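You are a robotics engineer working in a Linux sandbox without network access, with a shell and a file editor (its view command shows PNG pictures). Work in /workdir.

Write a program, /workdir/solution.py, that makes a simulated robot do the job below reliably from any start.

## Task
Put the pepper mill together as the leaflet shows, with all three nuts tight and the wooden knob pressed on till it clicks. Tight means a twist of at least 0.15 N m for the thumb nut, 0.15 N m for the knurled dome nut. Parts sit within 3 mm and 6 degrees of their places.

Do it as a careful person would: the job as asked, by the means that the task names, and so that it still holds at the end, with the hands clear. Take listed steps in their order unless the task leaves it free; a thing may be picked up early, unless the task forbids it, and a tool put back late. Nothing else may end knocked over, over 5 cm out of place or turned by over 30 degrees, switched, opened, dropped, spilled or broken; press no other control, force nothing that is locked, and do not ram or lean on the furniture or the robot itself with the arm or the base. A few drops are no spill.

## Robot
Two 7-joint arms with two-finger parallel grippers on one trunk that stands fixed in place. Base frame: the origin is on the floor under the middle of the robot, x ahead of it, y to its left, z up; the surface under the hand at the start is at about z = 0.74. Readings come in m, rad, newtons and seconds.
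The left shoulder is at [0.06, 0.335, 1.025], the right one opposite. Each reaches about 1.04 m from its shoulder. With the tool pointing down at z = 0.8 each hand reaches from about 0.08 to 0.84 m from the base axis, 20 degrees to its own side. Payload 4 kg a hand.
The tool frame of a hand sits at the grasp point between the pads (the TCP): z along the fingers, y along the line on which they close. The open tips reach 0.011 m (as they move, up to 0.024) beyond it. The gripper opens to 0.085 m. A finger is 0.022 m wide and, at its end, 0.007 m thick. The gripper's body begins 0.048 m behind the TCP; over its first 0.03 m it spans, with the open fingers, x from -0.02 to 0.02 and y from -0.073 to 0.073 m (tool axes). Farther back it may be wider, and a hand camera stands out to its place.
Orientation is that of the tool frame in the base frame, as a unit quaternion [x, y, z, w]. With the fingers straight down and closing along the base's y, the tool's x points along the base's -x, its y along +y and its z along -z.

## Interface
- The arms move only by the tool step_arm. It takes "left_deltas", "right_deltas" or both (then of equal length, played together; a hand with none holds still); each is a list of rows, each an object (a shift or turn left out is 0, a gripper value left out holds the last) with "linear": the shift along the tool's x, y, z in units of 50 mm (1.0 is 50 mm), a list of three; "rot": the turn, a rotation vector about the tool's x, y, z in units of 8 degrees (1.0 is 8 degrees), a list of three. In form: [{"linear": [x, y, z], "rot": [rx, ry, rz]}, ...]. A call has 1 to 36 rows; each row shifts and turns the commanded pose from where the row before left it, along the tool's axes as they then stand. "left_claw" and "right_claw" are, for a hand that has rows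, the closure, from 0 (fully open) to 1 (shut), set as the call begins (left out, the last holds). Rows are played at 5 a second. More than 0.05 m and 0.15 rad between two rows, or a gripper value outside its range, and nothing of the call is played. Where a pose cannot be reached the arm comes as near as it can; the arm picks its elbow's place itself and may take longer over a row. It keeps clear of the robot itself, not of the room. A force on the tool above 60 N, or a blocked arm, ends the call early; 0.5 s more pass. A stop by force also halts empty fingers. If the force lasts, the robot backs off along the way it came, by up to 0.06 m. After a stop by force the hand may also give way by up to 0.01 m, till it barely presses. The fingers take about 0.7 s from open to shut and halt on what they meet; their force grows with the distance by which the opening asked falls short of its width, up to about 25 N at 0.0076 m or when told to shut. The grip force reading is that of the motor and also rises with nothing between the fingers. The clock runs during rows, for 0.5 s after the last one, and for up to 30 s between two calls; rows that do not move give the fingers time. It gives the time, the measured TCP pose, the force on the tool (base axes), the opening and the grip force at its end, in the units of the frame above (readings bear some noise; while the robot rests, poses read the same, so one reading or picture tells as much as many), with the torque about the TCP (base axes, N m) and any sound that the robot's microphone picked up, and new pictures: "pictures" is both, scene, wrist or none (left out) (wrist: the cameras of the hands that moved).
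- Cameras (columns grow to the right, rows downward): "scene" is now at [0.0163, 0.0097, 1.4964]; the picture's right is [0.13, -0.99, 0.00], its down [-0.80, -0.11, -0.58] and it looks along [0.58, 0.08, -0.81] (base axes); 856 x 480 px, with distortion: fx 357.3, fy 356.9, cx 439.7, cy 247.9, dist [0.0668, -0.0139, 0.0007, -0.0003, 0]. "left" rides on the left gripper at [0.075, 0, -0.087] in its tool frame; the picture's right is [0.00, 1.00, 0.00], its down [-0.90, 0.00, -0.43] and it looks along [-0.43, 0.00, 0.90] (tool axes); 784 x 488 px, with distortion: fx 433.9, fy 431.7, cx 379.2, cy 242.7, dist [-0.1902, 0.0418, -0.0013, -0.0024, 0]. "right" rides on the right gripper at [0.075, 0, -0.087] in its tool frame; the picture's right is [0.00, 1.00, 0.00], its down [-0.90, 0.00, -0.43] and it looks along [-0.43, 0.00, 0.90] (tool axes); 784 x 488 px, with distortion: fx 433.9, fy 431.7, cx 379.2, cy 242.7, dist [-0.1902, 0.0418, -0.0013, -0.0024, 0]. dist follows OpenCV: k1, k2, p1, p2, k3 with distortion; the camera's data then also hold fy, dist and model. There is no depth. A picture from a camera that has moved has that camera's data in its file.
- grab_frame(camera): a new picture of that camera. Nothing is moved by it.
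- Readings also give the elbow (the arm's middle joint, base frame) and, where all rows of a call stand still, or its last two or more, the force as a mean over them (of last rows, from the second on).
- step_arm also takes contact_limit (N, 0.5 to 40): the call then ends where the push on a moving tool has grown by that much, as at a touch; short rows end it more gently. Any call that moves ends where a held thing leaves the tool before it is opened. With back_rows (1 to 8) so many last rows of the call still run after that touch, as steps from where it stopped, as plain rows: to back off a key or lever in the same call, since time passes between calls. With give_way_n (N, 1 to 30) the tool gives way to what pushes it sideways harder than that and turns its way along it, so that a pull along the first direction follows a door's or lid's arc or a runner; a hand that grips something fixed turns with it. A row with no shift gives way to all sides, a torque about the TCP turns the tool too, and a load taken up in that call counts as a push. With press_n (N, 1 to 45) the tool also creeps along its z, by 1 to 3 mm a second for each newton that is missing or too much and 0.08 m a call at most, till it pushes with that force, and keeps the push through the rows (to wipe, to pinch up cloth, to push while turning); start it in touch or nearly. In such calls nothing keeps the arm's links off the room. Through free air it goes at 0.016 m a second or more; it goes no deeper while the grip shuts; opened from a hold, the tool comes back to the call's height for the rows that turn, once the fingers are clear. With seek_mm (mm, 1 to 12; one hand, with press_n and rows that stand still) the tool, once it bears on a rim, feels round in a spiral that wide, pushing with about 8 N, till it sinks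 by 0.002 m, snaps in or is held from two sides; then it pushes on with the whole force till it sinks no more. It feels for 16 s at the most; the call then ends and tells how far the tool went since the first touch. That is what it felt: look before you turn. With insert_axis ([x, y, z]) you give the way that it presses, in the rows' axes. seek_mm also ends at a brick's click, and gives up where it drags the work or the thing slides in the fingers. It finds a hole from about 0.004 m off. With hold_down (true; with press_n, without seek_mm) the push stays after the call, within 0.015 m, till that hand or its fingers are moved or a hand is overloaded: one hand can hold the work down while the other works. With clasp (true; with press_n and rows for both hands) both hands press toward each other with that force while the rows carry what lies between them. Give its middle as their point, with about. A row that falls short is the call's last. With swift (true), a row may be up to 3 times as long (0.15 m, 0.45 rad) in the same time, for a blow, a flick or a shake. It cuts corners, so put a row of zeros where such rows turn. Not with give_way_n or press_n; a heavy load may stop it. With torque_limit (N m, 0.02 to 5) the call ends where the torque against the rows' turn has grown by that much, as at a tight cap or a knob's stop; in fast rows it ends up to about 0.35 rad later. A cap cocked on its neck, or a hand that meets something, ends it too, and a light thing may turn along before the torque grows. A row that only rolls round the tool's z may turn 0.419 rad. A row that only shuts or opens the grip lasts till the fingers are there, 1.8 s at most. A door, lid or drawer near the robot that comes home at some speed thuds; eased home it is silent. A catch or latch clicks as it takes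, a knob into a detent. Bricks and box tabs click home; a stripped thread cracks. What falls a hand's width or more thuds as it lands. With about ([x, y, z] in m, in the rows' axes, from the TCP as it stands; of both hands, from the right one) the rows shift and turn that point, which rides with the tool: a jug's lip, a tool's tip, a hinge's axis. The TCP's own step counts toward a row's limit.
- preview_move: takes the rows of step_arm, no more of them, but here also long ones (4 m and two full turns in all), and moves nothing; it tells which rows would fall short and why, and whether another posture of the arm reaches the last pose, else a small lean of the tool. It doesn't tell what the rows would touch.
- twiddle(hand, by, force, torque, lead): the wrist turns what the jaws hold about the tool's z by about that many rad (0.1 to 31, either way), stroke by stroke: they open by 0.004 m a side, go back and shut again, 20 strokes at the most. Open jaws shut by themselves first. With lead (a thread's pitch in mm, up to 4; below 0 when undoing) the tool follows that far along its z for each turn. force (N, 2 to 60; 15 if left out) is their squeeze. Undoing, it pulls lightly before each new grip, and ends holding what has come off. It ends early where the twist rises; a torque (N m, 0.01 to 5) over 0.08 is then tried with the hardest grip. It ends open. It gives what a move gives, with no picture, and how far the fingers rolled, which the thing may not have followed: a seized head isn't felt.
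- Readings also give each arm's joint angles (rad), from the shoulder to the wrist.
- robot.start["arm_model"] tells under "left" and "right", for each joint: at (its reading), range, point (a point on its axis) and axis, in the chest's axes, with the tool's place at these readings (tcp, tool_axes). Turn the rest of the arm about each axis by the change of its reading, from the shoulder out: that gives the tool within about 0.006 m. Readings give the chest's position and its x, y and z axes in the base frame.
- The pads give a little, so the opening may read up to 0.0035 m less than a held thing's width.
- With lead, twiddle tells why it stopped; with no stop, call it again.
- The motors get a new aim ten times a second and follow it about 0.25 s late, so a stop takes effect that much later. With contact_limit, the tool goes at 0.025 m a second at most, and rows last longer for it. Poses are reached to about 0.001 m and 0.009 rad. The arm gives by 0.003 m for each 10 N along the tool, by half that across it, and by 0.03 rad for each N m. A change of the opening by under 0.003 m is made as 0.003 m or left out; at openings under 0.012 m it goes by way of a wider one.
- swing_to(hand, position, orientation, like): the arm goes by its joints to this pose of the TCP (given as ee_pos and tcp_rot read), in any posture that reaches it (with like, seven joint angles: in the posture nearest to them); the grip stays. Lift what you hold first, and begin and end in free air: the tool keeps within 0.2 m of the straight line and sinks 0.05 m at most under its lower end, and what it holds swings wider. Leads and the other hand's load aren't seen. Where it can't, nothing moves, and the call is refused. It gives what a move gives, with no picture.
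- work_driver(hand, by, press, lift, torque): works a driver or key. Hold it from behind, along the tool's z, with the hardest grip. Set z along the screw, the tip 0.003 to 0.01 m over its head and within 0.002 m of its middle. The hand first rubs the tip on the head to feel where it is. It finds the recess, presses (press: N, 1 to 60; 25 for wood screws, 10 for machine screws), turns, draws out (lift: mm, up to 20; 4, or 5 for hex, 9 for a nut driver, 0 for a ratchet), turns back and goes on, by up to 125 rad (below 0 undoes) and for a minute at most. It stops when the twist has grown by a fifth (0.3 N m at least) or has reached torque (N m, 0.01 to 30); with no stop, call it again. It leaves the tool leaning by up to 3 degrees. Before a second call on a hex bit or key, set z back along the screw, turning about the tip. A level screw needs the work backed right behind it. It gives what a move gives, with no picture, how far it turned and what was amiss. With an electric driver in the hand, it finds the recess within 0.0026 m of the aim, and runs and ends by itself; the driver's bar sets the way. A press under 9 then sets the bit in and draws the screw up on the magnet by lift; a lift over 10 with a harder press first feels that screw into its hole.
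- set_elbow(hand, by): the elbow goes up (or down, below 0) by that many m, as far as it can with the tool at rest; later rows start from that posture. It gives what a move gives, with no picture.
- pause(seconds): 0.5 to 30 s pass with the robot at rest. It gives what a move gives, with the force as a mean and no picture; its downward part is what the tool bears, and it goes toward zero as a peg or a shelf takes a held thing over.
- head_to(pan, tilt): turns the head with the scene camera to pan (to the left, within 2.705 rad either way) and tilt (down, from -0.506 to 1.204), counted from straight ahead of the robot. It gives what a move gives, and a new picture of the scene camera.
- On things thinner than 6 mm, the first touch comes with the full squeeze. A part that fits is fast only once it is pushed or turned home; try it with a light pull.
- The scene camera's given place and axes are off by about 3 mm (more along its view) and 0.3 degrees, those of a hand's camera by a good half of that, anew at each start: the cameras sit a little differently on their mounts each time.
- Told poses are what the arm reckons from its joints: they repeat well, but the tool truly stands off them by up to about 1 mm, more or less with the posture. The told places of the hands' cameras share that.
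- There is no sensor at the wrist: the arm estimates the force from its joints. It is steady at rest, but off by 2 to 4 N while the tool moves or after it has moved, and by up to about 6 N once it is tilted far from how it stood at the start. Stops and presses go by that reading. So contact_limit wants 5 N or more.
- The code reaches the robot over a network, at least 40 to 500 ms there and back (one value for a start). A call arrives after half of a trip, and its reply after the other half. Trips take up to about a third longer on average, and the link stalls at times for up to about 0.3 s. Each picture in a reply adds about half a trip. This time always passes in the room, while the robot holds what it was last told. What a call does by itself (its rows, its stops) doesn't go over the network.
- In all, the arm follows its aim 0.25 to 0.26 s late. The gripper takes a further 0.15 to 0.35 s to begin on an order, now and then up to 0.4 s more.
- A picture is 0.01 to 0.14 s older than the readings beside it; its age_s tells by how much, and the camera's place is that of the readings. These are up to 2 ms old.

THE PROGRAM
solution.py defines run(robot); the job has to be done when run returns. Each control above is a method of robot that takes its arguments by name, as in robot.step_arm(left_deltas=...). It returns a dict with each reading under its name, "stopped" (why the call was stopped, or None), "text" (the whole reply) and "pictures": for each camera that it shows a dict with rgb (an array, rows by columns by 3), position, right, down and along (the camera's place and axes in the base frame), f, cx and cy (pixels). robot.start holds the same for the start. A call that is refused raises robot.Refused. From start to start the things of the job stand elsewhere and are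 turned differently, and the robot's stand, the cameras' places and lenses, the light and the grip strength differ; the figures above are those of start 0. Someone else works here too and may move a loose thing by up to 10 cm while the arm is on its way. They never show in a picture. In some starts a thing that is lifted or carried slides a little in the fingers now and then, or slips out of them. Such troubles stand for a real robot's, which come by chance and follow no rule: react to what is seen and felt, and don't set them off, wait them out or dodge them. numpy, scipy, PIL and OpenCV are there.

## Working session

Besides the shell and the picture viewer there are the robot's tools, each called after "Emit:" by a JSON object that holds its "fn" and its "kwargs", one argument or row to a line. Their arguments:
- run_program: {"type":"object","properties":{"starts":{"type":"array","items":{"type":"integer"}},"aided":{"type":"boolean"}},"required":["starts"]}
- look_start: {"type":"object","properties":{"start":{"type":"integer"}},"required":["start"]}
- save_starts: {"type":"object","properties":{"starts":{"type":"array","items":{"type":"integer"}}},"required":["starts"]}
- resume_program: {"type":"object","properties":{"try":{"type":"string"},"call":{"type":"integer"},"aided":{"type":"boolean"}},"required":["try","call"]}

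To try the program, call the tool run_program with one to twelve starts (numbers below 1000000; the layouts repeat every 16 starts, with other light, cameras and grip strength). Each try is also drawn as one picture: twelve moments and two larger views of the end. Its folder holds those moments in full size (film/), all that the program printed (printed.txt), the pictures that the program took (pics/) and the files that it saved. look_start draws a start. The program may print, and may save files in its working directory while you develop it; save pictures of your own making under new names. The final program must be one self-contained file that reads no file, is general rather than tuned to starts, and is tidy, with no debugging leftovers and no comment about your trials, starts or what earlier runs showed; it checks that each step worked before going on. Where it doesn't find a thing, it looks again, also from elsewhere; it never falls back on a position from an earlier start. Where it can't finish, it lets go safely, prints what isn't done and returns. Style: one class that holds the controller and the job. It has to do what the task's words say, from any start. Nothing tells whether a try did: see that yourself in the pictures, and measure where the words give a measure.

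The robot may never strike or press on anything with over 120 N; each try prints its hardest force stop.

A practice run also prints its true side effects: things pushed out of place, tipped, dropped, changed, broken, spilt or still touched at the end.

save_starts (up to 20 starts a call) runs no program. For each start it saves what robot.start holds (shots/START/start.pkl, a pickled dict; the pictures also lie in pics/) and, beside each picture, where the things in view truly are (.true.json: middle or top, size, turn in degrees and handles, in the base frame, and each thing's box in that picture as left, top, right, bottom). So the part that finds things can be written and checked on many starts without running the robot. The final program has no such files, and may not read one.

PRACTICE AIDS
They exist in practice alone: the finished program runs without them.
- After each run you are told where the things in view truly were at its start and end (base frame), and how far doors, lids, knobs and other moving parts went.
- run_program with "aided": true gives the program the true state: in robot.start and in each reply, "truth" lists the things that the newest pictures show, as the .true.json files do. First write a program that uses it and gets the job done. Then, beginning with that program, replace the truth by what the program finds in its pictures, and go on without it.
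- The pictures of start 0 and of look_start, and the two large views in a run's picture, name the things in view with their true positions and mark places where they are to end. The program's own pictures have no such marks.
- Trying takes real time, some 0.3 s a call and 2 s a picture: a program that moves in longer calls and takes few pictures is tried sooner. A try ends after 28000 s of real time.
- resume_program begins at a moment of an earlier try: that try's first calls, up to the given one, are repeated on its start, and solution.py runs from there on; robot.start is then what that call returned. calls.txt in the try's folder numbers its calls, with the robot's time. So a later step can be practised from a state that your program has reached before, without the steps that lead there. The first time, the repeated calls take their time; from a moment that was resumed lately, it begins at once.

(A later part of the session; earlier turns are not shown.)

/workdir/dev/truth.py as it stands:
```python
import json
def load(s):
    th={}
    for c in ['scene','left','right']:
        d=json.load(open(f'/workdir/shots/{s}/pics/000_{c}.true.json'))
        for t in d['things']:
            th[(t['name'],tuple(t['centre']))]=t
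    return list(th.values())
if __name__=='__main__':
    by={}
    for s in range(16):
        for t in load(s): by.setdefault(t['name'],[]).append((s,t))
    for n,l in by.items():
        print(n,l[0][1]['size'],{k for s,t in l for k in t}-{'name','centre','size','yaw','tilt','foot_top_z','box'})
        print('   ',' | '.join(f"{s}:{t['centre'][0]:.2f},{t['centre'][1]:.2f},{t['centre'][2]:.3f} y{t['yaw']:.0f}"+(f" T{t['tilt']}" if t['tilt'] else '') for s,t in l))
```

```bash
cd /workdir; cat src/c_vision.py; cat src/e_plan.py
```

```text
# ---------------------------------------------------------------- pictures

def glints(brightness, scale):
    """How strongly a small bright spot stands out near each pixel; scale is in pixels a mm."""
    sides = [np.round(7 * scale * heading(a)[:2]).astype(int) for a in (0, 45, 90, 135)]
    around = np.max([np.roll(brightness, side, (0, 1)) + np.roll(brightness, -side, (0, 1)) for side in sides], 0)
    return cv2.dilate(brightness - around / 2, cv2.getStructuringElement(cv2.MORPH_ELLIPSE, (int(22 * scale) | 1,) * 2))


def make_view(picture, correction=np.eye(4)):
    """A picture with its camera's pose, its colour gradients and, at half size, its tones and glints."""
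    axes = np.stack([picture["right"], picture["down"], picture["along"]], 1)
    told = pose(np.array(picture["position"]) * 1000, Rotation.from_matrix(axes).as_matrix())
    rgb = cv2.GaussianBlur(picture["rgb"].astype(np.float32), (0, 0), 0.9)
    slopes = [cv2.Sobel(rgb, cv2.CV_32F, dx, 1 - dx, scale=16).astype(np.int16) for dx in (1, 0)]
    level = 128 * (cv2.GaussianBlur(rgb.mean(2), (0, 0), 3.0) + 25)
    grain = float(np.median(np.linalg.norm(slopes[0][::4, ::4], axis=2)))
    faint = np.maximum(0.035 * level, 2.2 * grain).astype(np.int16)
    tone = np.log(rgb[::2, ::2] + 6) @ np.float32([[1, 0, 0], [-1, 1, 1], [0, -1, 0]])
    tone = np.dstack([tone, glints(tone[..., 2], picture["f"] / max(150, told[2, 3] - TABLE) / 2)])
    return SimpleNamespace(T=told @ correction, told=told, tone=tone, slopes=slopes, faint=faint, screens=[],
                           responses={}, size=np.array(rgb.shape[1::-1]),
                           focal=np.array([picture["f"], picture["fy"]]), dist=np.array(picture["dist"]),
                           centre=np.array([picture["cx"], picture["cy"]]))


def project(view, points, camera=None):
    T = view.T if camera is None else camera
    q = (points - T[:3, 3]) @ T[:3, :3]
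    depth = np.maximum(q[..., 2], 1e-3)
    x, y = np.clip(q[..., 0] / depth, -2, 2), np.clip(q[..., 1] / depth, -2, 2)
    k1, k2, p1, p2, k3 = view.dist
    rr = x * x + y * y
    gain = 1 + rr * (k1 + rr * (k2 + rr * k3))
    return np.stack([x * gain + 2 * p1 * x * y + p2 * (rr + 2 * x * x),
                     y * gain + 2 * p2 * x * y + p1 * (rr + 2 * y * y)], -1) * view.focal + view.centre


def on_level(view, pixels, z):
    """Where the rays through these pixels meet the height z."""
    flat = (np.reshape(pixels, (-1, 1, 2)) - view.centre) / view.focal
    flat = cv2.undistortPointsIter(flat, np.eye(3), view.dist, None, None, (3, 30, 1e-7))[:, 0]
    rays = np.c_[flat, np.ones(len(flat))] @ view.T[:3, :3].T
    return view.T[:3, 3] + rays * ((z - view.T[2, 3]) / np.minimum(rays[:, 2], -0.05))[:, None]


def sample(image, pixels):
    pixels = pixels.astype(np.float32)
    return cv2.remap(image, pixels[..., 0], pixels[..., 1], cv2.INTER_LINEAR, borderMode=cv2.BORDER_REPLICATE)


def in_sight(view, points, screens=()):
    """Which points lie in the picture with none of the (shape, pose) screens before them."""
    pixels = project(view, points)
    seen = ((pixels > 3) & (pixels < view.size - 4)).all(1) & ((points - view.T[:3, 3]) @ view.T[:3, 2] > 20)
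    for s, T in [*view.screens, *screens]:
        back = inverse(T)
        if seen.any():
            seen[seen] = ~blocked(s, carry(back, points[seen]), carry(back, view.T[:3, 3]))
    return seen


def outline(view, s, T, screens=(), most=400):
    """The shape's edge samples that show in the view: their indices and weights."""
    eye = carry(inverse(T), view.T[:3, 3])
    sight = unit(eye - s.edges[:, 0])
    first, second = (sight * s.edges[:, 2]).sum(1), (sight * s.edges[:, 3]).sum(1)
    rim = first * second < 0
    crease = (first > 0) & (second > 0) & ((s.edges[:, 2] * s.edges[:, 3]).sum(1) < 0.7)
    length = np.linalg.norm(np.cross(sight, s.edges[:, 1]), axis=1)
    index = np.flatnonzero((rim | crease) & (length > 0.25))
    index = index[np.linspace(0, len(index) - 1, min(len(index), 2 * most)).astype(int)]
    lifted = s.edges[index, 0] + 0.3 * unit(s.edges[index, 2] + s.edges[index, 3]) + 0.5 * sight[index]
    index = index[in_sight(view, carry(T, lifted), [(s, T), *screens])]
    index = index[np.linspace(0, len(index) - 1, min(len(index), most)).astype(int)]
    return index, np.where(rim[index], 1.0, 0.5) * length[index]


def in_picture(view, T, edges):
    """Pixels and normals of edge samples."""
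    pixels = project(view, carry(T, edges[:, 0]))
    along = unit(project(view, carry(T, edges[:, 0] + 0.1 * edges[:, 1])) - pixels)
    return pixels, along[:, ::-1] * [1, -1]


def nearest_edges(view, pixels, normals, reach):
    """Along each normal: how far off the likeliest edge lies, and how clear it is (0 to 1)."""
    offsets = np.arange(-np.ceil(reach) - 1, np.ceil(reach) + 1.1, 0.5)
    track = pixels[:, None] + offsets[:, None] * normals[:, None]
    gx, gy = (sample(g, track) for g in view.slopes)
    nx, ny = normals[:, :1, None], normals[:, 1:, None]
    across, askew = np.linalg.norm(gx * nx + gy * ny, axis=2), np.linalg.norm(gy * nx - gx * ny, axis=2)
    ratio = np.maximum(across - askew, 0) / sample(view.faint, track)
    clarity = (ratio ** 2 / (1 + ratio ** 2))[:, 2:-2]
    before, here, after = across[:, :-4], across[:, 2:-2], across[:, 4:]
    clarity *= (here >= across[:, 1:-3]) & (here > across[:, 3:-1])
    rows = np.arange(len(pixels))
    peak = (clarity * np.exp(-(offsets[2:-2] / reach) ** 2)).argmax(1)
    a, b, c = before[rows, peak], here[rows, peak], after[rows, peak]
    return offsets[2 + peak] + np.clip(0.5 * (c - a) / np.maximum(2 * b - a - c, 1e-6), -0.5, 0.5), clarity[rows, peak]


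def support(views, s, T, screens=(), slack=1.2):
    """The share of the shape's edges that the views bear out."""
    found = total = 0.0
    for view in views:
        index, weights = outline(view, s, T, screens)
        if len(index):
            offsets, clarity = nearest_edges(view, *in_picture(view, T, s.edges[index]), 2.0)
            found += (weights * clarity * np.exp(-0.5 * (offsets / slack) ** 2)).sum()
            total += weights.sum()
    return found / max(total, 12.0)


def nudge(F, x):
    """The motion that turns about the frame F by x[3:6] and shifts along it by x[:3]."""
    return about(F, pose(x[:3]) @ turn(x[3:6]))


def adjust(views, layout, spread, reaches, screens=(), faith=1.0):
    """Finds the parameters x for which the shapes' edges best meet those in the views.

    layout(x) gives the (shape, pose) pairs and each view's camera pose; x is expected
    within spread of zero, and faith weighs the edges against that.
    """
    spread = np.asarray(spread, float)
    x = np.zeros(len(spread))
    for reach in reaches:
        things, cameras = layout(x)
        matches = []
        for v, view in enumerate(views):
            view = SimpleNamespace(**{**vars(view), "T": cameras[v]})
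            for k, (s, T) in enumerate(things):
                index, weights = outline(view, s, T, [*screens, *things[:k], *things[k + 1:]])
                if len(index):
                    pixels, normals = in_picture(view, T, s.edges[index])
                    offsets, clarity = nearest_edges(view, pixels, normals, reach)
                    matches.append((v, k, index, normals, (pixels * normals).sum(1) + offsets, weights * clarity))
        if not matches:
            break

        def misses(values):
            now, lenses = layout(values)
            return np.concatenate([
                (project(views[v], carry(now[k][1], now[k][0].edges[index, 0]), lenses[v]) * normals).sum(1) - aims
                for v, k, index, normals, aims, _ in matches])

        trust = faith * np.concatenate([m[-1] for m in matches])
        start = misses(x)
        slopes = np.stack([(misses(x + 0.01 * e) - start) * 100 for e in np.eye(len(x))], 1) * spread
        step = np.zeros(len(x))
        for _ in range(4):
            weights = trust / (1 + ((start + slopes @ step) / (0.4 * reach)) ** 2) ** 2 / max(1.0, reach / 2) ** 2
            information = slopes.T @ (slopes * weights[:, None]) + np.eye(len(x))
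            step = -np.linalg.solve(information, slopes.T @ (weights * start) + x / spread)
        x = x + step * spread
    return x


def refine(views, s, T, spread, reaches, screens=(), F=None, faith=1.0):
    """The pose near T that fits the views; the spread is in the frame F, else about the shape's middle."""
    cameras, F = [view.T for view in views], T @ pose(s.middle) if F is None else F
    x = adjust(views, lambda x: ([(s, nudge(F, x) @ T)], cameras), spread, reaches, screens, faith)
    return nudge(F, x) @ T


def edge_maps(view, slack):
    """For each of eight directions, how clear an edge lies within slack pixels."""
    gx, gy = view.slopes
    xx, xy, yy = (np.einsum("ijk,ijk->ij", a, b, dtype=np.float32) for a, b in ((gx, gx), (gx, gy), (gy, gy)))
    maps = []
    for a in np.arange(8) * np.pi / 8:
        c, s = np.float32(np.cos(a)), np.float32(np.sin(a))
        power = np.maximum(c * c * xx + 2 * c * s * xy + s * s * yy, 0)
        across, askew = np.sqrt(power), np.sqrt(np.maximum(xx + yy - power, 0))
        ratio = np.maximum(across - 1.5 * askew, 0) / view.faint
        crest = across / (cv2.dilate(across, np.ones((3, 3))) + 0.1)
        clarity = cv2.dilate(ratio ** 2 / (1 + ratio ** 2) * crest ** 2,
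                             cv2.getStructuringElement(cv2.MORPH_ELLIPSE, (2 * slack - 1,) * 2))
        maps.append((255 * cv2.GaussianBlur(clarity, (0, 0), 0.7 * slack)).astype(np.uint8))
    return np.stack(maps)


def grid(spans, pitch):
    axes = [np.arange(-int(span / pitch), int(span / pitch) + 1) * pitch for span in spans]
    return np.stack(np.meshgrid(*axes), -1).reshape(-1, len(spans))


def sweep(views, s, T, offsets, slack=2, screens=(), most=90):
    """How well the shape's edges meet those in the views when it is moved by each of the offsets."""
    found, total = np.zeros(len(offsets)), 0.0
    for view in views:
        index, weights = outline(view, s, T, screens, most)
        if len(index) < 6:
            continue
        normals = in_picture(view, T, s.edges[index])[1]
        ways = np.round(np.arctan2(normals[:, 1], normals[:, 0]) * 8 / np.pi).astype(int) % 8
        pixels = project(view, carry(T, s.edges[index, 0]) + offsets[:, None])
        u, v = np.moveaxis(np.clip(pixels + 1.5, 0, view.size + 1).astype(int), -1, 0)
        if slack not in view.responses:
            view.responses[slack] = np.pad(edge_maps(view, slack), ((0, 0), (1, 1), (1, 1)))
        found += view.responses[slack][ways, v, u] @ weights / 255
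        total += weights.sum()
    return found / max(total, 12.0)


# ---------------------------------------------------------------- room to move

CORNER, TILE = np.array([100.0, -750.0]), 2.0
MARGINS, MARGIN_COSTS = (1, 2, 4, 7, 12), (50.0, 2.5, 0.8, 0.3, 0.1)


def tiles(points):
    index = np.round((points[..., :2] - CORNER) / TILE).astype(int)
    return np.clip(index[..., 0], 0, 559), np.clip(index[..., 1], 0, 799)


def terrain(points):
    """Height maps of the table with these points on it, grown sideways by each of the margins (in tiles)."""
    heights = np.full((560, 800), TABLE, np.float32)
    np.maximum.at(heights, tiles(points), points[:, 2])
    maps = []
    for ring in range(1, MARGINS[-1] + 1):
        heights = cv2.dilate(heights, cv2.getStructuringElement(cv2.MORPH_RECT if ring % 3 == 1 else cv2.MORPH_CROSS,
                                                                (3, 3)))
        if ring in MARGINS:
            maps.append(heights)
    return np.stack(maps, -1)


def intrusion(ground, body, poses):
    """For each pose and margin, how far the body's points lack their headroom."""
    poses = np.asarray(poses)
    points = body[:, :3] @ poses[:, :3, :3].transpose(0, 2, 1) + poses[:, None, :3, 3]
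    return (ground[tiles(points)] - (points[..., 2] - body[:, 3])[..., None]).max(1)


def crowding(ground, body, poses):
    """A cost for each pose: small where the body comes near things, and large where it would touch them."""
    return np.clip(intrusion(ground, body, poses) / (0.5, 3, 3, 3, 3), 0, 1) @ MARGIN_COSTS


def arched(heights, runs):
    """The lowest profile over these heights that has one crest, and no slope steeper than two in one."""
    sloped = (heights - 2 * abs(runs[:, None] - runs)).max(1)
    return np.minimum(np.maximum.accumulate(sloped), np.maximum.accumulate(sloped[::-1])[::-1])


def hidden(screens, points, eye):
    """The share of the points that the (shape, pose) screens hide from the eye."""
    return np.any([blocked(s, carry(inverse(T), points), carry(inverse(T), eye)) for s, T in screens], 0).mean()


# ---------------------------------------------------------------- grips

def pinch(width, low, high, pitch, *frames):
    """A way to hold a part: its width between the pads, the ends of the line of touch, the greatest pitch
    of the tool, and frames whose y is the way the fingers close and whose z is the line of touch."""
    return SimpleNamespace(width=width, low=low, high=high, pitch=pitch, frames=frames or [np.eye(4)])


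def endwise(length):
    """The pinch that holds a round part by its ends, to get it out of a tight place."""
    F = shift(z=length / 2) @ turn(Z * -90) @ turn(X * 90)
    return pinch(length, -3, 6, 45, F, F @ turn(Z * 180))


PINCHES = {
    "drawer": [pinch(6.8, 19, 34, 15, shift(-24, 3.2), shift(24, 3.2))],
    "burr": [pinch(39.8, 17, 30, 180)],
    "shaft": [pinch(9.9, 64, 86, 135), pinch(9.9, 25, 50, 105)],
    "cone": [pinch(17.6, 27, 42, 180), endwise(42.0)],
    "hopper": [pinch(4.6, 2, 18, 30, shift(0, -34.6, 23) @ turn(X * 20.5)),
               pinch(63.5, 3, 12.5, 105, shift(z=12.5) @ turn(X * 180))],
    "bridge": [pinch(23.9, 0, 7.8, 45)],
    "nut": [pinch(24.2, 4, 13.7, 180), endwise(13.7)],
    "bush": [pinch(22.8, 8.2, 16.6, 180), endwise(16.6)],
    "collar": [pinch(33.8, 0, 7.6, 60)],
    "crank": [pinch(22.0, 0, 7.8, 45, shift(4))],
    "dome": [pinch(24.6, 1, 12, 180), endwise(19.0)],
    "knob": [pinch(30.0, 20, 30, 180), endwise(34.0)],
}
SPARE = 14.0
REVERSIBLE = ("burr", "bridge", "collar")

# The tilts at which a part may be set down, in order of choice, where it is not only upright.
PUT_DOWN = {"nut": (0, 90), "bush": (0, 90), "dome": (0, 90), "knob": (0, 77), "cone": (0, 96), "shaft": (90,),
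            "hopper": (0, 75)}


def finger_places(way):
    """Poses of the finger tips on a line of touch, each with a cost."""
    touch = np.outer(np.linspace(way.low, way.high, 20), Z)
    for pitch in range(-way.pitch, way.pitch + 1, 15):
        R = pointing_down(0, pitch)
        offsets = [(across, 0, 0) for across in (0, -5, 5, -9, 9) if abs(across) <= abs(pitch) / 3]
        offsets += [(0, 0, deeper) for deeper in (3, 6) if abs(abs(pitch) - 90) < 20]
        for offset, height in product(offsets, np.linspace(way.low - 4, way.high + 4, 23)):
            tips = placed(R, height * Z + carry(R, offset))
            x, _, z = carry(inverse(tips), touch).T
            covered = ((abs(x) < 9) & (z < -1.5) & (z > -34)).mean()
            length = covered * (way.high - way.low)
            if length > 2.4 and z.min() > -30:
                shallow = max(0, min(6.5, 0.62 * (way.high - way.low)) - length)
                cost = 1.6 * (1 - covered) + 1.5 * shallow + abs(z.max() + 3) / 30
                yield cost + abs(pitch) / 60 + abs(offset[0]) / 30, tips


@lru_cache(maxsize=None)
def grips(kind):
    """Each grip's cost and pinch, and the tool's pose in the part's frame before and after the pads square it."""
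    yaws = (0, 180) if kind in ("drawer", "crank", "hopper") else (0,)
    rolls = (0, -5, 5, -10, 10) if kind in ("drawer", "crank", "bridge") else (0,)
    found = []
    for rank, way in enumerate(PINCHES[kind]):
        for (cost, tips), F, yaw, roll in product(finger_places(way), way.frames, yaws, rolls):
            G, back = F @ turn(Z * yaw) @ tips, shift(z=-tip_reach(way.width))
            found.append(SimpleNamespace(cost=cost + abs(roll) / 8 + 4 * rank, pinch=way,
                                         T=G @ turn(X * roll) @ back, squared=G @ back))
    return sorted(found, key=lambda grip: grip.cost)


def fingers(width):
    """The gripper's points as it stands open round a part, and those of its tips when they are shut on it."""
    wide, shut = gripper_points(width + SPARE), gripper_points(width)
    return np.r_[wide + (0, 0, tip_reach(width) - tip_reach(width + SPARE), 0), shut[shut[:, 3] < 3]]


def squeezed(way, T):
    """A part's pose in the tool's frame once the pads have centred and squared it."""
    F = T @ way.frames[0]
    touch = carry(F, carry(inverse(F), Z * (tip_reach(way.width) - 6)) * (1, 0, 1))
    return pose(touch * (1, 0, 1)) @ swing(F[:3, 1], Y * np.sign(F[1, 1])) @ pose(-touch) @ T


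def spun(kind, T):
    """The poses that differ from T by a turn that leaves the part as it is."""
    return np.array([T @ turn(Z * a) for a in range(0, 360, {**PERIOD, "shaft": 90, "dome": 45}.get(kind, 15))])


def flipped(kind, T):
    return T @ about(pose(SHAPES[kind].middle), turn(X * 180))


def resting(kind, T, floor):
    """T, raised or lowered until the part touches the floor."""
    return moved(T, Z * (floor - carry(T, SHAPES[kind].skin[:, 0])[:, 2].min()))


def way_out(T):
    """The steepest direction in which the fingers slide off what lies between them."""
    return unit(Z - T[2, 1] * T[:3, 1])


# ---------------------------------------------------------------- the leaflet's steps

def stage(kind, seat, *ledges, deep=None):
    """A part's seat in the case's frame, the heights at which it may catch on its way down,
    and the height that it has to get below before it is let go."""
    return SimpleNamespace(kind=kind, seat=seat, ledges=ledges, deep=deep or seat[2, 3] + 3.0)


SHAFT_TIP, SQUARE_TOP, SQUARE_FOOT, PIN_TOP = 158.8, 147.4, 139.5, 165.8
BURR_TOP, BEARING_TOP, BRIDGE_TOP = 88.0, 64.0, 123.0
ON_SHAFT = (SHAFT_TIP, SQUARE_TOP, SQUARE_FOOT)
STEPS = {
    "drawer": stage("drawer", shift(0, -56.7, 8)),
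    "outer burr": stage("burr", shift(z=58), DECK),
    "shaft": stage("shaft", shift(z=50), BEARING_TOP),
    "cone burr": stage("cone", shift(z=BEARING_TOP), *ON_SHAFT, BURR_TOP),
    "hopper": stage("hopper", shift(z=DECK), BURR_TOP),
    "bridge": stage("bridge", shift(z=SHOULDER), SHAFT_TIP, POST_TOP),
    "left thumb nut": stage("nut", shift(-POST_X, 0, BRIDGE_TOP), POST_TOP, deep=POST_TOP - 2.3),
    "right thumb nut": stage("nut", shift(POST_X, 0, BRIDGE_TOP), POST_TOP, deep=POST_TOP - 2.3),
    "bush": stage("bush", shift(z=SHOULDER), *ON_SHAFT, BRIDGE_TOP),
    "collar": stage("collar", shift(z=131.8), *ON_SHAFT),
    "crank": stage("crank", shift(z=139.8), SHAFT_TIP, SQUARE_TOP),
    "dome nut": stage("dome", shift(z=148.4), SHAFT_TIP, deep=SHAFT_TIP - 2.3),
    "knob": stage("knob", shift(CRANK_ARM, 0, 147.8), PIN_TOP, deep=PIN_TOP - 5),
}
DRAWER_OUT, DRAWER_HALF_IN = shift(0, -176, 10.2), shift(0, -108, 10.2)
MOVING = ("shaft", "crank", "knob")

# Where to try again, as x, y and yaw, when a part catches on a ledge.
PROBES = [(0, 0, 0)] * 2 + [(*radius * heading(a)[:2], 0) for radius, first in ((0.9, 0), (1.8, 30))
                            for a in first + np.array([0, 180, 60, 240, 120, 300])]
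TWISTS = [(0, 0, side * a) for a in range(4, 46, 4) for side in (1, -1)]

# Where the drawer's way in is checked, as y, and how much higher it is tried when it catches.
DRAWER_STOPS = (-160, -144, -126, -108)
DRAWER_RISES = (0, 2, -2, 3.5, -3.5)
PUSH_OFFSET = 29.7  # from the drawer's front to the TCP, when the side of the fingers touches its knob


@lru_cache(maxsize=None)
def mill_shape(names):
    """The case with these parts at their seats; those that sit loosely only hide things."""
    pieces = [SHAPES["case"]]
    for name in names:
        s = posed(SHAPES[STEPS[name].kind], STEPS[name].seat)
        firm = STEPS[name].kind in ("burr", "bridge", "nut")
        pieces.append(s if firm else shape(skin=[s.skin], bands=[s.bands], hulls=[s.hulls]))
    return joined(*pieces)


def in_bearing(shaft, fitted):
    """The shaft's pose with its foot in the bearing, leaning as it did but no more than the fitted parts allow."""
    foot = STEPS["shaft"].seat[:3, 3]
    lean = turn_vector(swing(Z, carry(shaft, 100 * Z) - foot))
    most = 0.0 if "bush" in fitted else 2.6 if "bridge" in fitted else 6.0
    return pose(foot) @ turn(unit(lean) * min(norm(lean), most)) @ turn(Z * bearing(shaft[:3, 0]))


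def in_lane(case, points, margin):
    """Which points lie in the drawer's way into the case."""
    x, y, _ = carry(inverse(case), points).T
    return (abs(x) < 51 + margin) & (y < 0) & (y > DRAWER_OUT[1, 3] - 20 - margin)
```

```bash
cd /workdir; cat src/a_geometry.py; cat src/b_parts.py
```

```text
"""Assembles the pepper mill with two arms, guided by the hand cameras and by touch.

Lengths are in mm and angles in degrees; a pose is a 4x4 matrix in the base frame.
"""
from functools import lru_cache
from itertools import islice, product
from types import SimpleNamespace

import cv2
import numpy as np
from scipy.spatial.transform import Rotation

X, Y, Z = np.eye(3)


# ---------------------------------------------------------------- poses

def unit(v):
    v = np.asarray(v, float)
    return v / np.maximum(np.linalg.norm(v, axis=-1, keepdims=True), 1e-12)


def norm(v):
    return float(np.linalg.norm(v))


def pose(position=(0, 0, 0), rotation=None):
    T = np.eye(4)
    T[:3, 3] = position
    if rotation is not None:
        T[:3, :3] = rotation
    return T


def shift(x=0.0, y=0.0, z=0.0):
    return pose((x, y, z))


def turn(vector):
    """The pose that turns by a rotation vector."""
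    return pose(rotation=cv2.Rodrigues(np.radians(np.asarray(vector, float)))[0])


def turn_vector(T):
    return np.degrees(Rotation.from_matrix(T[:3, :3]).as_rotvec())


def inverse(T):
    return np.linalg.inv(T)


def carry(T, points):
    return np.asarray(points, float) @ T[:3, :3].T + T[:3, 3]


def placed(T, position):
    return pose(position, T[:3, :3])


def moved(T, by):
    return placed(T, T[:3, 3] + by)


def angle(a, b):
    return float(np.degrees(np.arccos(np.clip(unit(a) @ unit(b), -1, 1))))


def bearing(v):
    return float(np.degrees(np.arctan2(v[1], v[0])))


def heading(degrees):
    return np.array([np.cos(np.radians(degrees)), np.sin(np.radians(degrees)), 0.0])


def wrapped(degrees, period=360.0):
    return (degrees + period / 2) % period - period / 2


def about(F, T):
    """The motion T, given in the frame F, as a motion in the base frame."""
    return F @ T @ inverse(F)


def levelled(T, z):
    """T set upright at the height z."""
    return shift(*T[:2, 3], z) @ turn(Z * bearing(T[:3, 0]))


def swing(a, b):
    """The shortest turn that takes direction a to direction b."""
    axis = np.cross(a, b)
    return turn(unit(axis if norm(axis) > 1e-9 else X) * angle(a, b))


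def pointing_down(yaw, pitch=0.0):
    """A tool whose camera faces the bearing yaw, its fingers raised that way by pitch."""
    return turn(Z * yaw) @ turn(-Y * pitch) @ np.diag([-1.0, 1.0, -1.0, 1.0])


# ---------------------------------------------------------------- shapes

def shape(edges=(), skin=(), bands=(), hulls=()):
    """Edge samples (place, direction, both faces' normals), skin samples (place, normal)
    and what blocks the sight: bands of revolution and convex hulls."""
    def stack(rows, *size):
        return np.concatenate([np.zeros((0, *size))] + [np.reshape(r, (-1, *size)) for r in rows])
    edges, skin = stack(edges, 4, 3), stack(skin, 2, 3)
    points = np.concatenate([edges[:, 0], skin[:, 0]])
    return SimpleNamespace(edges=edges, skin=skin, bands=stack(bands, 6), hulls=stack(hulls, 6, 4),
                           middle=(points.min(0) + points.max(0)) / 2)


def joined(*shapes):
    return shape(*([getattr(s, key) for s in shapes] for key in ("edges", "skin", "bands", "hulls")))


def posed(s, T):
    """The shape in another frame; one with bands may only be shifted and turned about z."""
    R, p = T[:3, :3], T[:3, 3]
    edges, skin, hulls = s.edges @ R.T, s.skin @ R.T, s.hulls.copy()
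    edges[:, 0] += p
    skin[:, 0] += p
    hulls[..., :3] = s.hulls[..., :3] @ R.T
    hulls[..., 3] += hulls[..., :3] @ p
    bands = s.bands + [0, 0, 0, p[2], 0, p[2]]
    bands[:, :2] = s.bands[:, :2] @ R[:2, :2].T + p[:2]
    return shape([edges], [skin], [bands], [hulls])


def bundle(*columns):
    return np.stack(np.broadcast_arrays(*columns), -2)


def steps(length, pitch):
    count = max(1, int(round(length / pitch)))
    return ((np.arange(count) + 0.5) / count)[:, None]


def spokes(count):
    a = 2 * np.pi * steps(count, 1)[:, 0]
    radial = np.stack([np.cos(a), np.sin(a), 0 * a], -1)
    return radial, np.cross(Z, radial)


def line(a, b, first, second, pitch=2.0):
    a, b = np.array(a, float), np.array(b, float)
    return bundle(a + steps(norm(b - a), pitch) * (b - a), unit(b - a), first, second)


def lathe(section, pitch=1.5):
    """A body of revolution about z from its closed counter-clockwise (r, z) section."""
    ends = np.array(section, float)
    runs = np.roll(ends, -1, 0) - ends
    normals = unit(runs[:, ::-1] * [1, -1])
    edges, skin, bands = [], [], []
    for i, ((r, z), (dr, dz), (nr, nz)) in enumerate(zip(ends, runs, normals)):
        if r == 0 and dr == 0:
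            continue
        bands.append([0, 0, r, z, r + dr, z + (dz or 0.02)])
        if r > 0:
            out, along = spokes(max(12, round(2 * np.pi * r / pitch)))
            before = normals[i - 1]
            edges.append(bundle(r * out + z * Z, along, nr * out + nz * Z, before[0] * out + before[1] * Z))
        out, along = spokes(36)
        for t in steps(np.hypot(dr, dz), pitch)[:, 0]:
            if dz:
                faces = [nr * unit(out + side * np.tan(np.pi / 36) * along) + nz * Z for side in (1, -1)]
                edges.append(bundle((r + t * dr) * out + (z + t * dz) * Z, unit(dr * out + dz * Z), *faces))
            ring, _ = spokes(max(4, round(2 * np.pi * (r + t * dr) / pitch)))
            skin.append(bundle((r + t * dr) * ring + (z + t * dz) * Z, nr * ring + nz * Z))
    return shape(edges, skin, bands)


def rod(radius, z0, z1):
    return lathe([(0, z0), (radius, z0), (radius, z1), (0, z1)])


def tube(inner, outer, z0, z1):
    return lathe([(inner, z0), (outer, z0), (outer, z1), (inner, z1)])


def block(x0, x1, y0, y1, z0, z1, pitch=2.5):
    """A box that hides things and has a skin, but no edges."""
    low, high = np.array([x0, y0, z0], float), np.array([x1, y1, z1], float)
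    skin = []
    for k in range(3):
        for level, sign in ((low[k], -1), (high[k], 1)):
            spans = [[level] if j == k else np.linspace(low[j], high[j], 2 + int((high[j] - low[j]) / pitch))
                     for j in range(3)]
            skin.append(bundle(np.stack(np.meshgrid(*spans), -1).reshape(-1, 3), sign * np.eye(3)[k]))
    planes = np.c_[np.r_[np.eye(3), -np.eye(3)], np.r_[high, -low]]
    return shape(skin=skin, hulls=[planes])


def frame(corners, z0, z1, pitch=2.0):
    """The edges of an upright prism with counter-clockwise corners."""
    corners = np.c_[np.array(corners, float), np.zeros(len(corners))]
    nexts = np.roll(corners, -1, 0)
    out = unit(np.cross(nexts - corners, Z))
    edges = []
    for i, (a, b) in enumerate(zip(corners, nexts)):
        edges += [line(a + z1 * Z, b + z1 * Z, Z, out[i], pitch), line(a + z0 * Z, b + z0 * Z, -Z, out[i], pitch),
                  line(a + z0 * Z, a + z1 * Z, out[i - 1], out[i], pitch)]
    return shape(edges)


def rectangle(x0, x1, y0, y1):
    return [(x0, y0), (x1, y0), (x1, y1), (x0, y1)]


def box(x0, x1, y0, y1, z0, z1, pitch=2.0):
    return joined(block(x0, x1, y0, y1, z0, z1), frame(rectangle(x0, x1, y0, y1), z0, z1, pitch))


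def mark(corners, normal, pitch=2.0):
    """A closed line on a face: the mouth of a hole or the border of a label."""
    corners = np.array(corners, float)
    return shape([line(a, b, normal, unit(normal + 2 * unit(np.cross(normal, b - a))), pitch)
                  for a, b in zip(corners, np.roll(corners, -1, 0))])


def mouths(corners, z0, z1, pitch=1.5):
    """Both ends of a hole through a plate."""
    return joined(*(mark([(x, y, z) for x, y in corners], normal, pitch) for z, normal in ((z0, -Z), (z1, Z))))


def circle(radius, x=0.0):
    count = max(12, round(4 * radius))
    return spokes(count)[0][:, :2] * radius / np.cos(np.pi / count) + (x, 0)


def blocked(s, points, eye):
    """For each point, whether the shape stands between it and the eye, and not right at the eye."""
    rays = eye - points - 20 * unit(eye - points)
    hit = np.zeros(len(points), bool)
    with np.errstate(all="ignore"):
        if len(s.bands):
            cx, cy, r0, z0, r1, z1 = s.bands.T
            slope = (r1 - r0) / (z1 - z0)
            px, py, pz = points[:, :1] - cx, points[:, 1:2] - cy, points[:, 2:]
            dx, dy, dz = rays[:, :1], rays[:, 1:2], rays[:, 2:]
            r, dr = r0 + slope * (pz - z0), slope * dz
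            a, b, c = dx * dx + dy * dy - dr * dr, px * dx + py * dy - r * dr, px * px + py * py - r * r
            root = np.sqrt(b * b - a * c)
            for t in ((-b - root) / a, (-b + root) / a):
                z = pz + t * dz
                hit |= ((t > 0) & (t < 1) & ((z - z0) * (z - z1) <= 0)).any(1)
        if len(s.hulls):
            planes = s.hulls.reshape(-1, 4)
            rate = (rays @ planes[:, :3].T).reshape(-1, len(s.hulls), 6) + 1e-9
            t = (planes[:, 3] - points @ planes[:, :3].T).reshape(rate.shape) / rate
            enter, leave = np.where(rate < 0, t, 0).max(2), np.where(rate > 0, t, 1).min(2)
            hit |= (np.maximum(enter, 0) < np.minimum(leave, 1)).any(1)
    return hit


# ---------------------------------------------------------------- the gripper

def tip_reach(gap):
    """How far the finger tips stand beyond the TCP at this opening."""
    return np.sqrt(57.15 ** 2 - (gap / 2 - 4.9) ** 2) - 32.0


def link(a, b, half_width, half_thickness):
    """A bar between two (y, z) points of the tool frame."""
    span = np.subtract(b, a)
    bar = block(-half_width, half_width, -half_thickness, norm(span) + half_thickness,
                -half_thickness, half_thickness, 5.0)
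    return posed(bar, shift(0, *a) @ turn(X * bearing(span)))


@lru_cache(maxsize=None)
def gripper_at(gap):
    half, tip = gap / 2, tip_reach(gap)
    finger = joined(block(-11, 11, half, half + 7.6, tip - 38, tip),
                    block(-11, 11, half + 7.6, half + 14, tip - 38, tip - 5.5, 4.0),
                    block(-15, 15, half, half + 18, tip - 57, tip - 35, 5.0),
                    block(-14, 14, half + 18, half + 33, tip - 57, tip - 42, 5.0),
                    link((half + 8, tip - 61), (13, -82), 19.5, 7.5),
                    link((half + 26, tip - 50), (62, -68 - gap / 5), 13.5, 7.5))
    return joined(finger, posed(finger, turn(Z * 180)),
                  block(-15, 15, -42, 42, -100, -48, 6.0), block(-39, 39, -39, 39, -330, -100, 12.0),
                  block(-56, -30, -18, 18, -121, -81, 7.0), block(60, 98, -20, 20, -118, -92, 7.0),
                  block(35, 86, -49, 49, -169, -142, 9.0), block(82, 98, -20, 20, -92, -90, 7.0))


def gripper(gap):
    return gripper_at(round(float(gap) * 2) / 2)


def thinned(points, sizes):
    """One point of each voxel: the one that sticks out most, forward and sideways."""
    order = np.argsort(-points[:, 2] - np.hypot(*points.T[:2]))
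    voxels = np.floor(points / np.reshape(sizes, (-1, 1)))[order]
    return points[order[np.unique(voxels, axis=0, return_index=True)[1]]]


@lru_cache(maxsize=None)
def gripper_points(gap):
    """Points of the gripper, each with the headroom that it should keep: the tips need the least."""
    points = gripper(gap).skin[:, 0]
    behind = tip_reach(gap) - points[:, 2]
    points = np.r_[thinned(points[behind < 20], 4), thinned(points[behind >= 20], 9)]
    return np.c_[points, np.minimum(8, 0.6 + 0.2 * (tip_reach(gap) - points[:, 2]))]


def pad_edges(gap):
    """The lines of the finger pads that the hand's own camera sees sharply."""
    half, tip = gap / 2, tip_reach(gap)
    runs = [((11, half + 1.6, tip - 35), (11, half + 1.6, tip - 6), 1.5),
            ((11, half + 6.7, tip - 33), (11, half + 6.7, tip - 6), 1.5),
            ((11, half + 2.5, tip - 3.2), (11, half + 6, tip - 3.2), 0.45),
            ((-10.7, half, tip - 35), (-10.7, half, tip - 5), 1.5),
            ((-7, half, tip), (7, half, tip), 1.2)]
    return shape([line(np.multiply(a, (1, side, 1)), np.multiply(b, (1, side, 1)), unit(X - Z), unit(Z - X), pitch)
                  for a, b, pitch in runs for side in (1, -1)])


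# ---------------------------------------------------------------- the arms

HANDS = ("left", "right")
SIDE = {"left": 1, "right": -1}
OTHER = {"left": "right", "right": "left"}
CAMERA, SIGHT, SIGHT_ANGLE = np.array([75.0, 0, -87]), unit([-0.43, 0, 0.903]), 25.5
UPPER_ARM, FOREARM, WRIST_TO_TCP = 421.0, 314.4, 309.5


def posture(hand, shoulder, poses):
    """With the elbow up: the wrist's distance from the shoulder, its bend and its roll (0 to 360)."""
    poses = np.asarray(poses)
    arm = poses[..., :3, 3] - WRIST_TO_TCP * poses[..., :3, 2] - shoulder
    stretch, way = np.linalg.norm(arm, axis=-1, keepdims=True), unit(arm)
    along = np.clip((stretch ** 2 + UPPER_ARM ** 2 - FOREARM ** 2) / (2 * stretch), 0, UPPER_ARM)
    elbow = along * way + np.sqrt(UPPER_ARM ** 2 - along ** 2) * unit(Z - way[..., 2:] * way)
    x, y, z = np.einsum("...i,...ij->j...", unit(arm - elbow), poses[..., :3, :3])
    return stretch[..., 0], np.degrees(np.arccos(np.clip(z, -1, 1))), -SIDE[hand] * np.degrees(np.arctan2(y, -x)) % 360


def eye_pose(target, distance, yaw, tilt):
    """The tool's pose at which its camera looks at the target toward yaw, tilt degrees off straight down."""
    R = pointing_down(yaw, tilt - SIGHT_ANGLE)
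    return placed(R, target - carry(R, CAMERA + distance * SIGHT))


def lean_and_yaw(T):
    """A tool's orientation as a lean (rotation vector) from pointing down at some yaw."""
    lean = swing(-Z, T[:3, 2])
    return turn_vector(lean), bearing(-(inverse(lean) @ T)[:3, 0])


# ---------------------------------------------------------------- the mill's parts

TABLE, BOARD, RIBS = 740.0, 748.0, 756.0
DECK, SHOULDER, POST_TOP, POST_X = 75.0, 115.0, 134.8, 50.0
CRANK_ARM = 78.0


def case_shape():
    """Its x points to the right of someone who faces the drawer's opening."""
    wall, pocket = 59.7, 20.55
    body = [block(-wall, -pocket, -wall, wall, 7, DECK), block(pocket, wall, -wall, wall, 7, DECK),
            block(-pocket, pocket, -wall, -pocket, 7, DECK), block(-pocket, pocket, pocket, wall, 7, DECK),
            frame(rectangle(-wall, wall, -wall, wall), 7.7, DECK, 3.0), box(-69.5, 69.5, -wall, 69.6, 0.9, 6.7, 3.0)]
    marks = [mark([(x, y, DECK) for x, y in rectangle(-pocket, pocket, -pocket, pocket)], Z),
             mark([(x, -wall, z) for x, z in rectangle(-52.5, 52.5, 7.7, 44.1)], -Y, 3.0),
             mark([(x, -wall, z) for x, z in rectangle(-25.1, 25.1, 46.4, 62.2)], -Y)]
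    post = lathe([(0, DECK), (5.3, DECK), (5.3, SHOULDER), (3, SHOULDER), (3, POST_TOP - 1), (2, POST_TOP),
                  (0, POST_TOP)])
    return joined(*body, *marks, tube(5.6, 9, 56, 64), *(posed(post, shift(side * POST_X)) for side in (-1, 1)))


def drawer_shape():
    """Its origin is under the middle of its front face, and y points into the case."""
    walls = [block(-49.7, -46, 6, 106.8, 0, 30.7), block(46, 49.7, 6, 106.8, 0, 30.7),
             block(-49.7, 49.7, 103.2, 106.8, 0, 30.7), block(-49.7, 49.7, 6, 106.8, 0, 3),
             box(-50.8, 50.8, 0, 6.3, 0, 34, 3.0), block(-6, 6, -18, -10, 11, 23)]
    rims = [frame(rectangle(-49.7, 49.7, 6.3, 106.8), 0.3, 30.7, 3.0),
            mark([(x, y, 30.7) for x, y in rectangle(-46, 46, 5, 103.2)], Z, 3.0),
            *(mark([(side * 49.7, y, 3.4) for y in (7, 106)], side * X, 6.0) for side in (-1, 1))]
    knob = lathe([(0, 0), (3.6, 0), (3.6, 7.5), (7.3, 11.5), (7.3, 17), (6.3, 18), (0, 18)])
    knob = posed(shape([knob.edges]), shift(z=17) @ turn(X * 90))
    return joined(*walls, *rims, knob)


def crank_shape():
    """Its origin is under the square hole."""
    side = [(-11, 7.5), (-9.8, 9.8), (-7, 11), (9, 11), (80, 7.4), (84, 5.4), (86, 2)]
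    return joined(frame([(x, -y) for x, y in side] + side[::-1], 0, 7.8), block(-10, 30, -10, 10, 0, 7.8),
                  block(30, 84, -7.2, 7.2, 0, 7.8), mouths(rectangle(-4, 4, -4, 4), 0, 7.8),
                  posed(rod(3, 7.8, 26), shift(CRANK_ARM)))


def dome_shape():
    lobes = [radius * heading(45 * k + offset)[:2] for k in range(8)
             for radius, offset in ((12.4, -3), (12.4, 3), (11.1, 22.5))]
    core = lathe([(3, 0), (10.9, 0), (10.9, 12), (3, 12)])
    cap = lathe([(0, 12), (10.3, 12), (9.2, 15.2), (6.8, 17.4), (3.6, 18.6), (0, 19)])
    mouth = mark([(x, y, 0) for x, y in circle(3.0)], -Z, 0.4)
    return joined(frame(lobes, 0, 12, 1.8), shape(skin=[core.skin], bands=[core.bands]), cap, mouth)


def shaft_shape():
    """Its long sides have few edge samples, since only its ends tell how high it stands."""
    stem = rod(4.95, 0, 89.4)
    sides = abs(stem.edges[:, 1, 2]) > 0.5
    edges = stem.edges[~sides | (stem.edges[:, 0, 2] % 4.5 < 1.5)]
    return joined(shape([edges], [stem.skin], [stem.bands]), box(-3.5, 3.5, -3.5, 3.5, 89.4, 97.3, 1.5),
                  lathe([(0, 97.3), (3, 97.3), (3, 107.7), (2, 108.7), (0, 108.7)]))


def board_shape():
    corners = [turn(Z * quarter)[:2, :2] @ ((106, 106) + 14 * heading(a)[:2])
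               for quarter in (0, 90, 180, 270) for a in (0, 30, 60, 90)]
    return joined(frame(corners, 0, 8, 6.0), block(-119, 119, -119, 119, 0, 8, 4.0))


def leaflet_shape():
    """A sheet that leans back; its origin is the middle of its foot, and y points behind it."""
    sheet = joined(frame(rectangle(-210, 210, 0, 297), -0.5, 0, 5.0), block(-210, 210, 0, 297, -0.5, 0, 4.0))
    return posed(sheet, turn(X * 60))


SHAPES = {
    "board": board_shape(),
    "leaflet": leaflet_shape(),
    "case": case_shape(),
    "drawer": drawer_shape(),
    "burr": joined(box(-19.8, 19.8, -19.8, 19.8, 0, 30), mouths(circle(15.9), 0, 30)),
    "shaft": shaft_shape(),
    "cone": lathe([(5.4, 0), (13.4, 0), (13.4, 3), (8.8, 20), (8.8, 42), (5.4, 42)]),
    "hopper": lathe([(29.1, 0), (31.5, 0), (31.5, 12.5), (42.4, 40), (40.3, 40), (29.1, 12.5)], 2.5),
    "bridge": joined(box(-63, 63, -11.95, 11.95, 0, 7.8), mouths(circle(8.1), 0, 7.8),
                     *(mouths(circle(3.5, side * POST_X), 0, 7.8) for side in (-1, 1))),
    "nut": lathe([(3.4, 0), (7.2, 0), (7.2, 4), (12.2, 4), (12.2, 13.7), (3.4, 13.7)]),
    "bush": lathe([(5.45, 0), (7.5, 0), (7.5, 8.2), (11.5, 8.2), (11.5, 16.6), (5.45, 16.6)]),
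    "collar": tube(5.45, 17, 0, 7.6),
    "crank": crank_shape(),
    "dome": dome_shape(),
    "knob": lathe([(3, 0), (9.2, 0), (9.2, 18), (12.6, 19.6), (14.6, 22.5), (15.1, 26), (14.6, 29.3), (12.2, 32.2),
                   (7, 33.7), (0, 34), (0, 18), (3, 18)]),
    "holder": tube(6.2, 14, 0, 30),
    "peg": rod(4.5, 0, 12),
    "rib": block(-4, 4, -45, 45, 0, 8),
}

# What is fixed on the board that holds the shaft, and on the one that bears the bridge.
HOLDER_PLACE, PEG_PLACE, RIB_PLACES = shift(90, 86, 8), shift(75, -22, 8), (shift(-34, 63, 8), shift(30, 63, 8))

# Colours as log ratios (red/green, green/blue, brightness) to the table top's, and their spreads.
PAINTS = {
    "wood": ((0.14, 0.0, -0.6), (0.09, 0.14, 0.35)),
    "copper": ((0.5, 0.38, -1.0), (0.16, 0.18, 0.5)),
    "brass": ((0.07, 0.58, -0.25), (0.11, 0.2, 0.55)),
    "black": ((-0.16, -0.26, -1.0), (0.08, 0.11, 0.35)),
    "iron": ((-0.14, -0.23, -0.55), (0.08, 0.11, 0.35)),
    "steel": ((-0.13, -0.22, -0.12), (0.07, 0.11, 0.33)),
    "white": ((-0.16, -0.25, 0.32), (0.05, 0.07, 0.35)),
    "mirrored table": ((-0.02, -0.04, -0.72), (0.05, 0.08, 0.3)),
}
PAINT_OF = {"board": "white", "leaflet": "white", "case": "wood", "drawer": "wood", "knob": "wood",
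            "hopper": "copper", "nut": "brass", "bush": "brass", "bridge": "black", "crank": "black",
            "burr": "iron", "cone": "iron", "shaft": "steel", "collar": "steel", "dome": "steel"}

# The turn about its z after which a part that is not round looks the same.
PERIOD = {"board": 90, "leaflet": 360, "case": 360, "drawer": 360, "crank": 360, "bridge": 180, "burr": 90}

# The tilts at which things may come to rest.
TILTS = {"board": (0,), "leaflet": (0,), "case": (0,), "drawer": (0,), "bridge": (0,), "crank": (0,),
         "burr": (0, 90), "shaft": (0, 90), "collar": (0, 20), "hopper": (0, 15, 75, 180)}
ANY_TILT = (0, 22, 45, 70, 93, 180)

# The things that face the robot: their least yaw, and the span from there.
YAWS = {"case": (-150, 120), "leaflet": (-110, 40)}
FLOORS = {"board": (TABLE,), "leaflet": (TABLE,), "case": (TABLE,),
          "bridge": (TABLE, BOARD, RIBS), "crank": (TABLE, BOARD, RIBS)}
```

```bash
cd /workdir; cat dev/build.sh; ls dev; cat dev/devhooks.py 2>/dev/null | head -150; wc -l dev/fake.py
```

```text
#!/bin/bash
# usage: build.sh [checkpoint.pkl] -> dev solution with recorder;  build.sh final -> clean solution
cd /workdir
if [ "$1" = final ]; then cat src/[a-z]_*.py | grep -v '#D$' > solution.py
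else
cat src/[a-y]_*.py dev/rec.py > solution.py
if [ -n "$1" ]; then n=$(basename $1 .pkl | cut -d_ -f2); echo "_CK={'n':int('$n'),'vars':_pickle.loads(__import__('base64').b64decode('$(base64 -w0 $1)'))}" >> solution.py; else echo "_CK=None" >> solution.py; fi
echo "_LIMIT=${LIMIT:-9000}" >> solution.py; cat dev/trace.py >> solution.py
fi
python3 -c "import ast;ast.parse(open('solution.py').read())"; wc -l solution.py; date
base.py
build.sh
bundle.py
collect.py
crops.py
cs.py
ct.py
drops.py
explore.py
fake.py
fin.py
fit0.py
fit1.py
gv.py
ht.py
jt.py
lg.py
lib.py
lint.py
meas.py
mont.py
mount.py
mt.py
pad0.py
pad1.py
pr.py
pt.py
py
rec.py
recal.py
rg.py
seq.py
sets.py
stack.py
sub.py
sv.py
t1.py
t2.py
t_search.py
trace.py
truth.py
tune.py
160 dev/fake.py
```

```bash
cd /workdir; cat dev/jt.py; for s in 43 49 38; do echo == $s; head -c 1500 runs/017_start$s/printed.txt | head -12; done; ls runs | tail -30
```

```text
from lib import *
import sys
run=sys.argv[1]; a,b=int(sys.argv[2]),int(sys.argv[3])
last={}
for f in sorted(glob.glob(f'/workdir/runs/{run}/v[0-9]*.pkl')):
    n=int(f[-8:-5])
    if a<=n<=b and f[-5]!='s':
        st=L(f)['st']
        o=[]
        for h in HANDS:
            q=np.degrees(st[h+'_joint angles']).round(0)
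            if h not in last or abs(last[h]-q).max()>3:
                T=toolT(st,h); l,y=lean_and_yaw(T)
                o.append(f"{h[0]} q{q} e{(np.array(st[h+'_elbow'])*1000).round()} p{T[:3,3].round()} lean{norm(l):.0f} y{y:.0f}")
            last[h]=q
        if o: print(n,' | '.join(o))
== 43
82 TROUBLE drawer an arm fell short of its goal
87 TROUBLE drawer an arm fell short of its goal
92 TROUBLE drawer an arm fell short of its goal
97 TROUBLE drawer an arm fell short of its goal
102 TROUBLE drawer an arm fell short of its goal
107 TROUBLE drawer an arm fell short of its goal
112 TROUBLE drawer an arm fell short of its goal
117 TROUBLE drawer an arm fell short of its goal
Not done: drawer, outer burr, shaft, cone burr, hopper, bridge, left thumb nut, right thumb nut, bush, collar, crank, dome nut, knob (an arm fell short of its goal).
wall 1035 cpu 136 calls 120 done 0
== 49
118 TROUBLE shaft an arm fell short of its goal
121 TROUBLE shaft an arm fell short of its goal
124 TROUBLE shaft an arm fell short of its goal
146 TROUBLE shaft an arm fell short of its goal
149 TROUBLE shaft an arm fell short of its goal
152 TROUBLE shaft an arm fell short of its goal
174 TROUBLE shaft an arm fell short of its goal
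177 TROUBLE shaft an arm fell short of its goal
Not done: shaft, cone burr, hopper, bridge, left thumb nut, right thumb nut, bush, collar, crank, dome nut, knob (an arm fell short of its goal).
wall 1343 cpu 156 calls 186 done 2
== 38
35 TROUBLE drawer the case is no longer where it was
95 TROUBLE drawer the drawer did not go in
151 TROUBLE drawer the drawer did not go in
155 TROUBLE drawer an arm fell short of its goal
158 TROUBLE drawer an arm fell short of its goal
209 TROUBLE drawer an arm fell short of its goal
218 TROUBLE drawer an arm fell short of its goal
227 TROUBLE drawer an arm fell short of its goal
Not done: drawer, outer burr, shaft, cone burr, hopper, bridge, left thumb nut, right thumb nut, bush, collar, crank, dome nut, knob (an arm fell short of its goal).
wall 1606 cpu 214 calls 230 done 0
014_start5
014_start6
014_start7
014_start9
015_start0
015_start8
016_start32
016_start33
016_start34
016_start35
016_start36
016_start37
016_start40
016_start41
016_start42
016_start44
016_start46
016_start47
017_start38
017_start39
017_start43
017_start45
017_start49
017_start50
017_start52
017_start56
017_start57
017_start58
017_start62
017_start63
```

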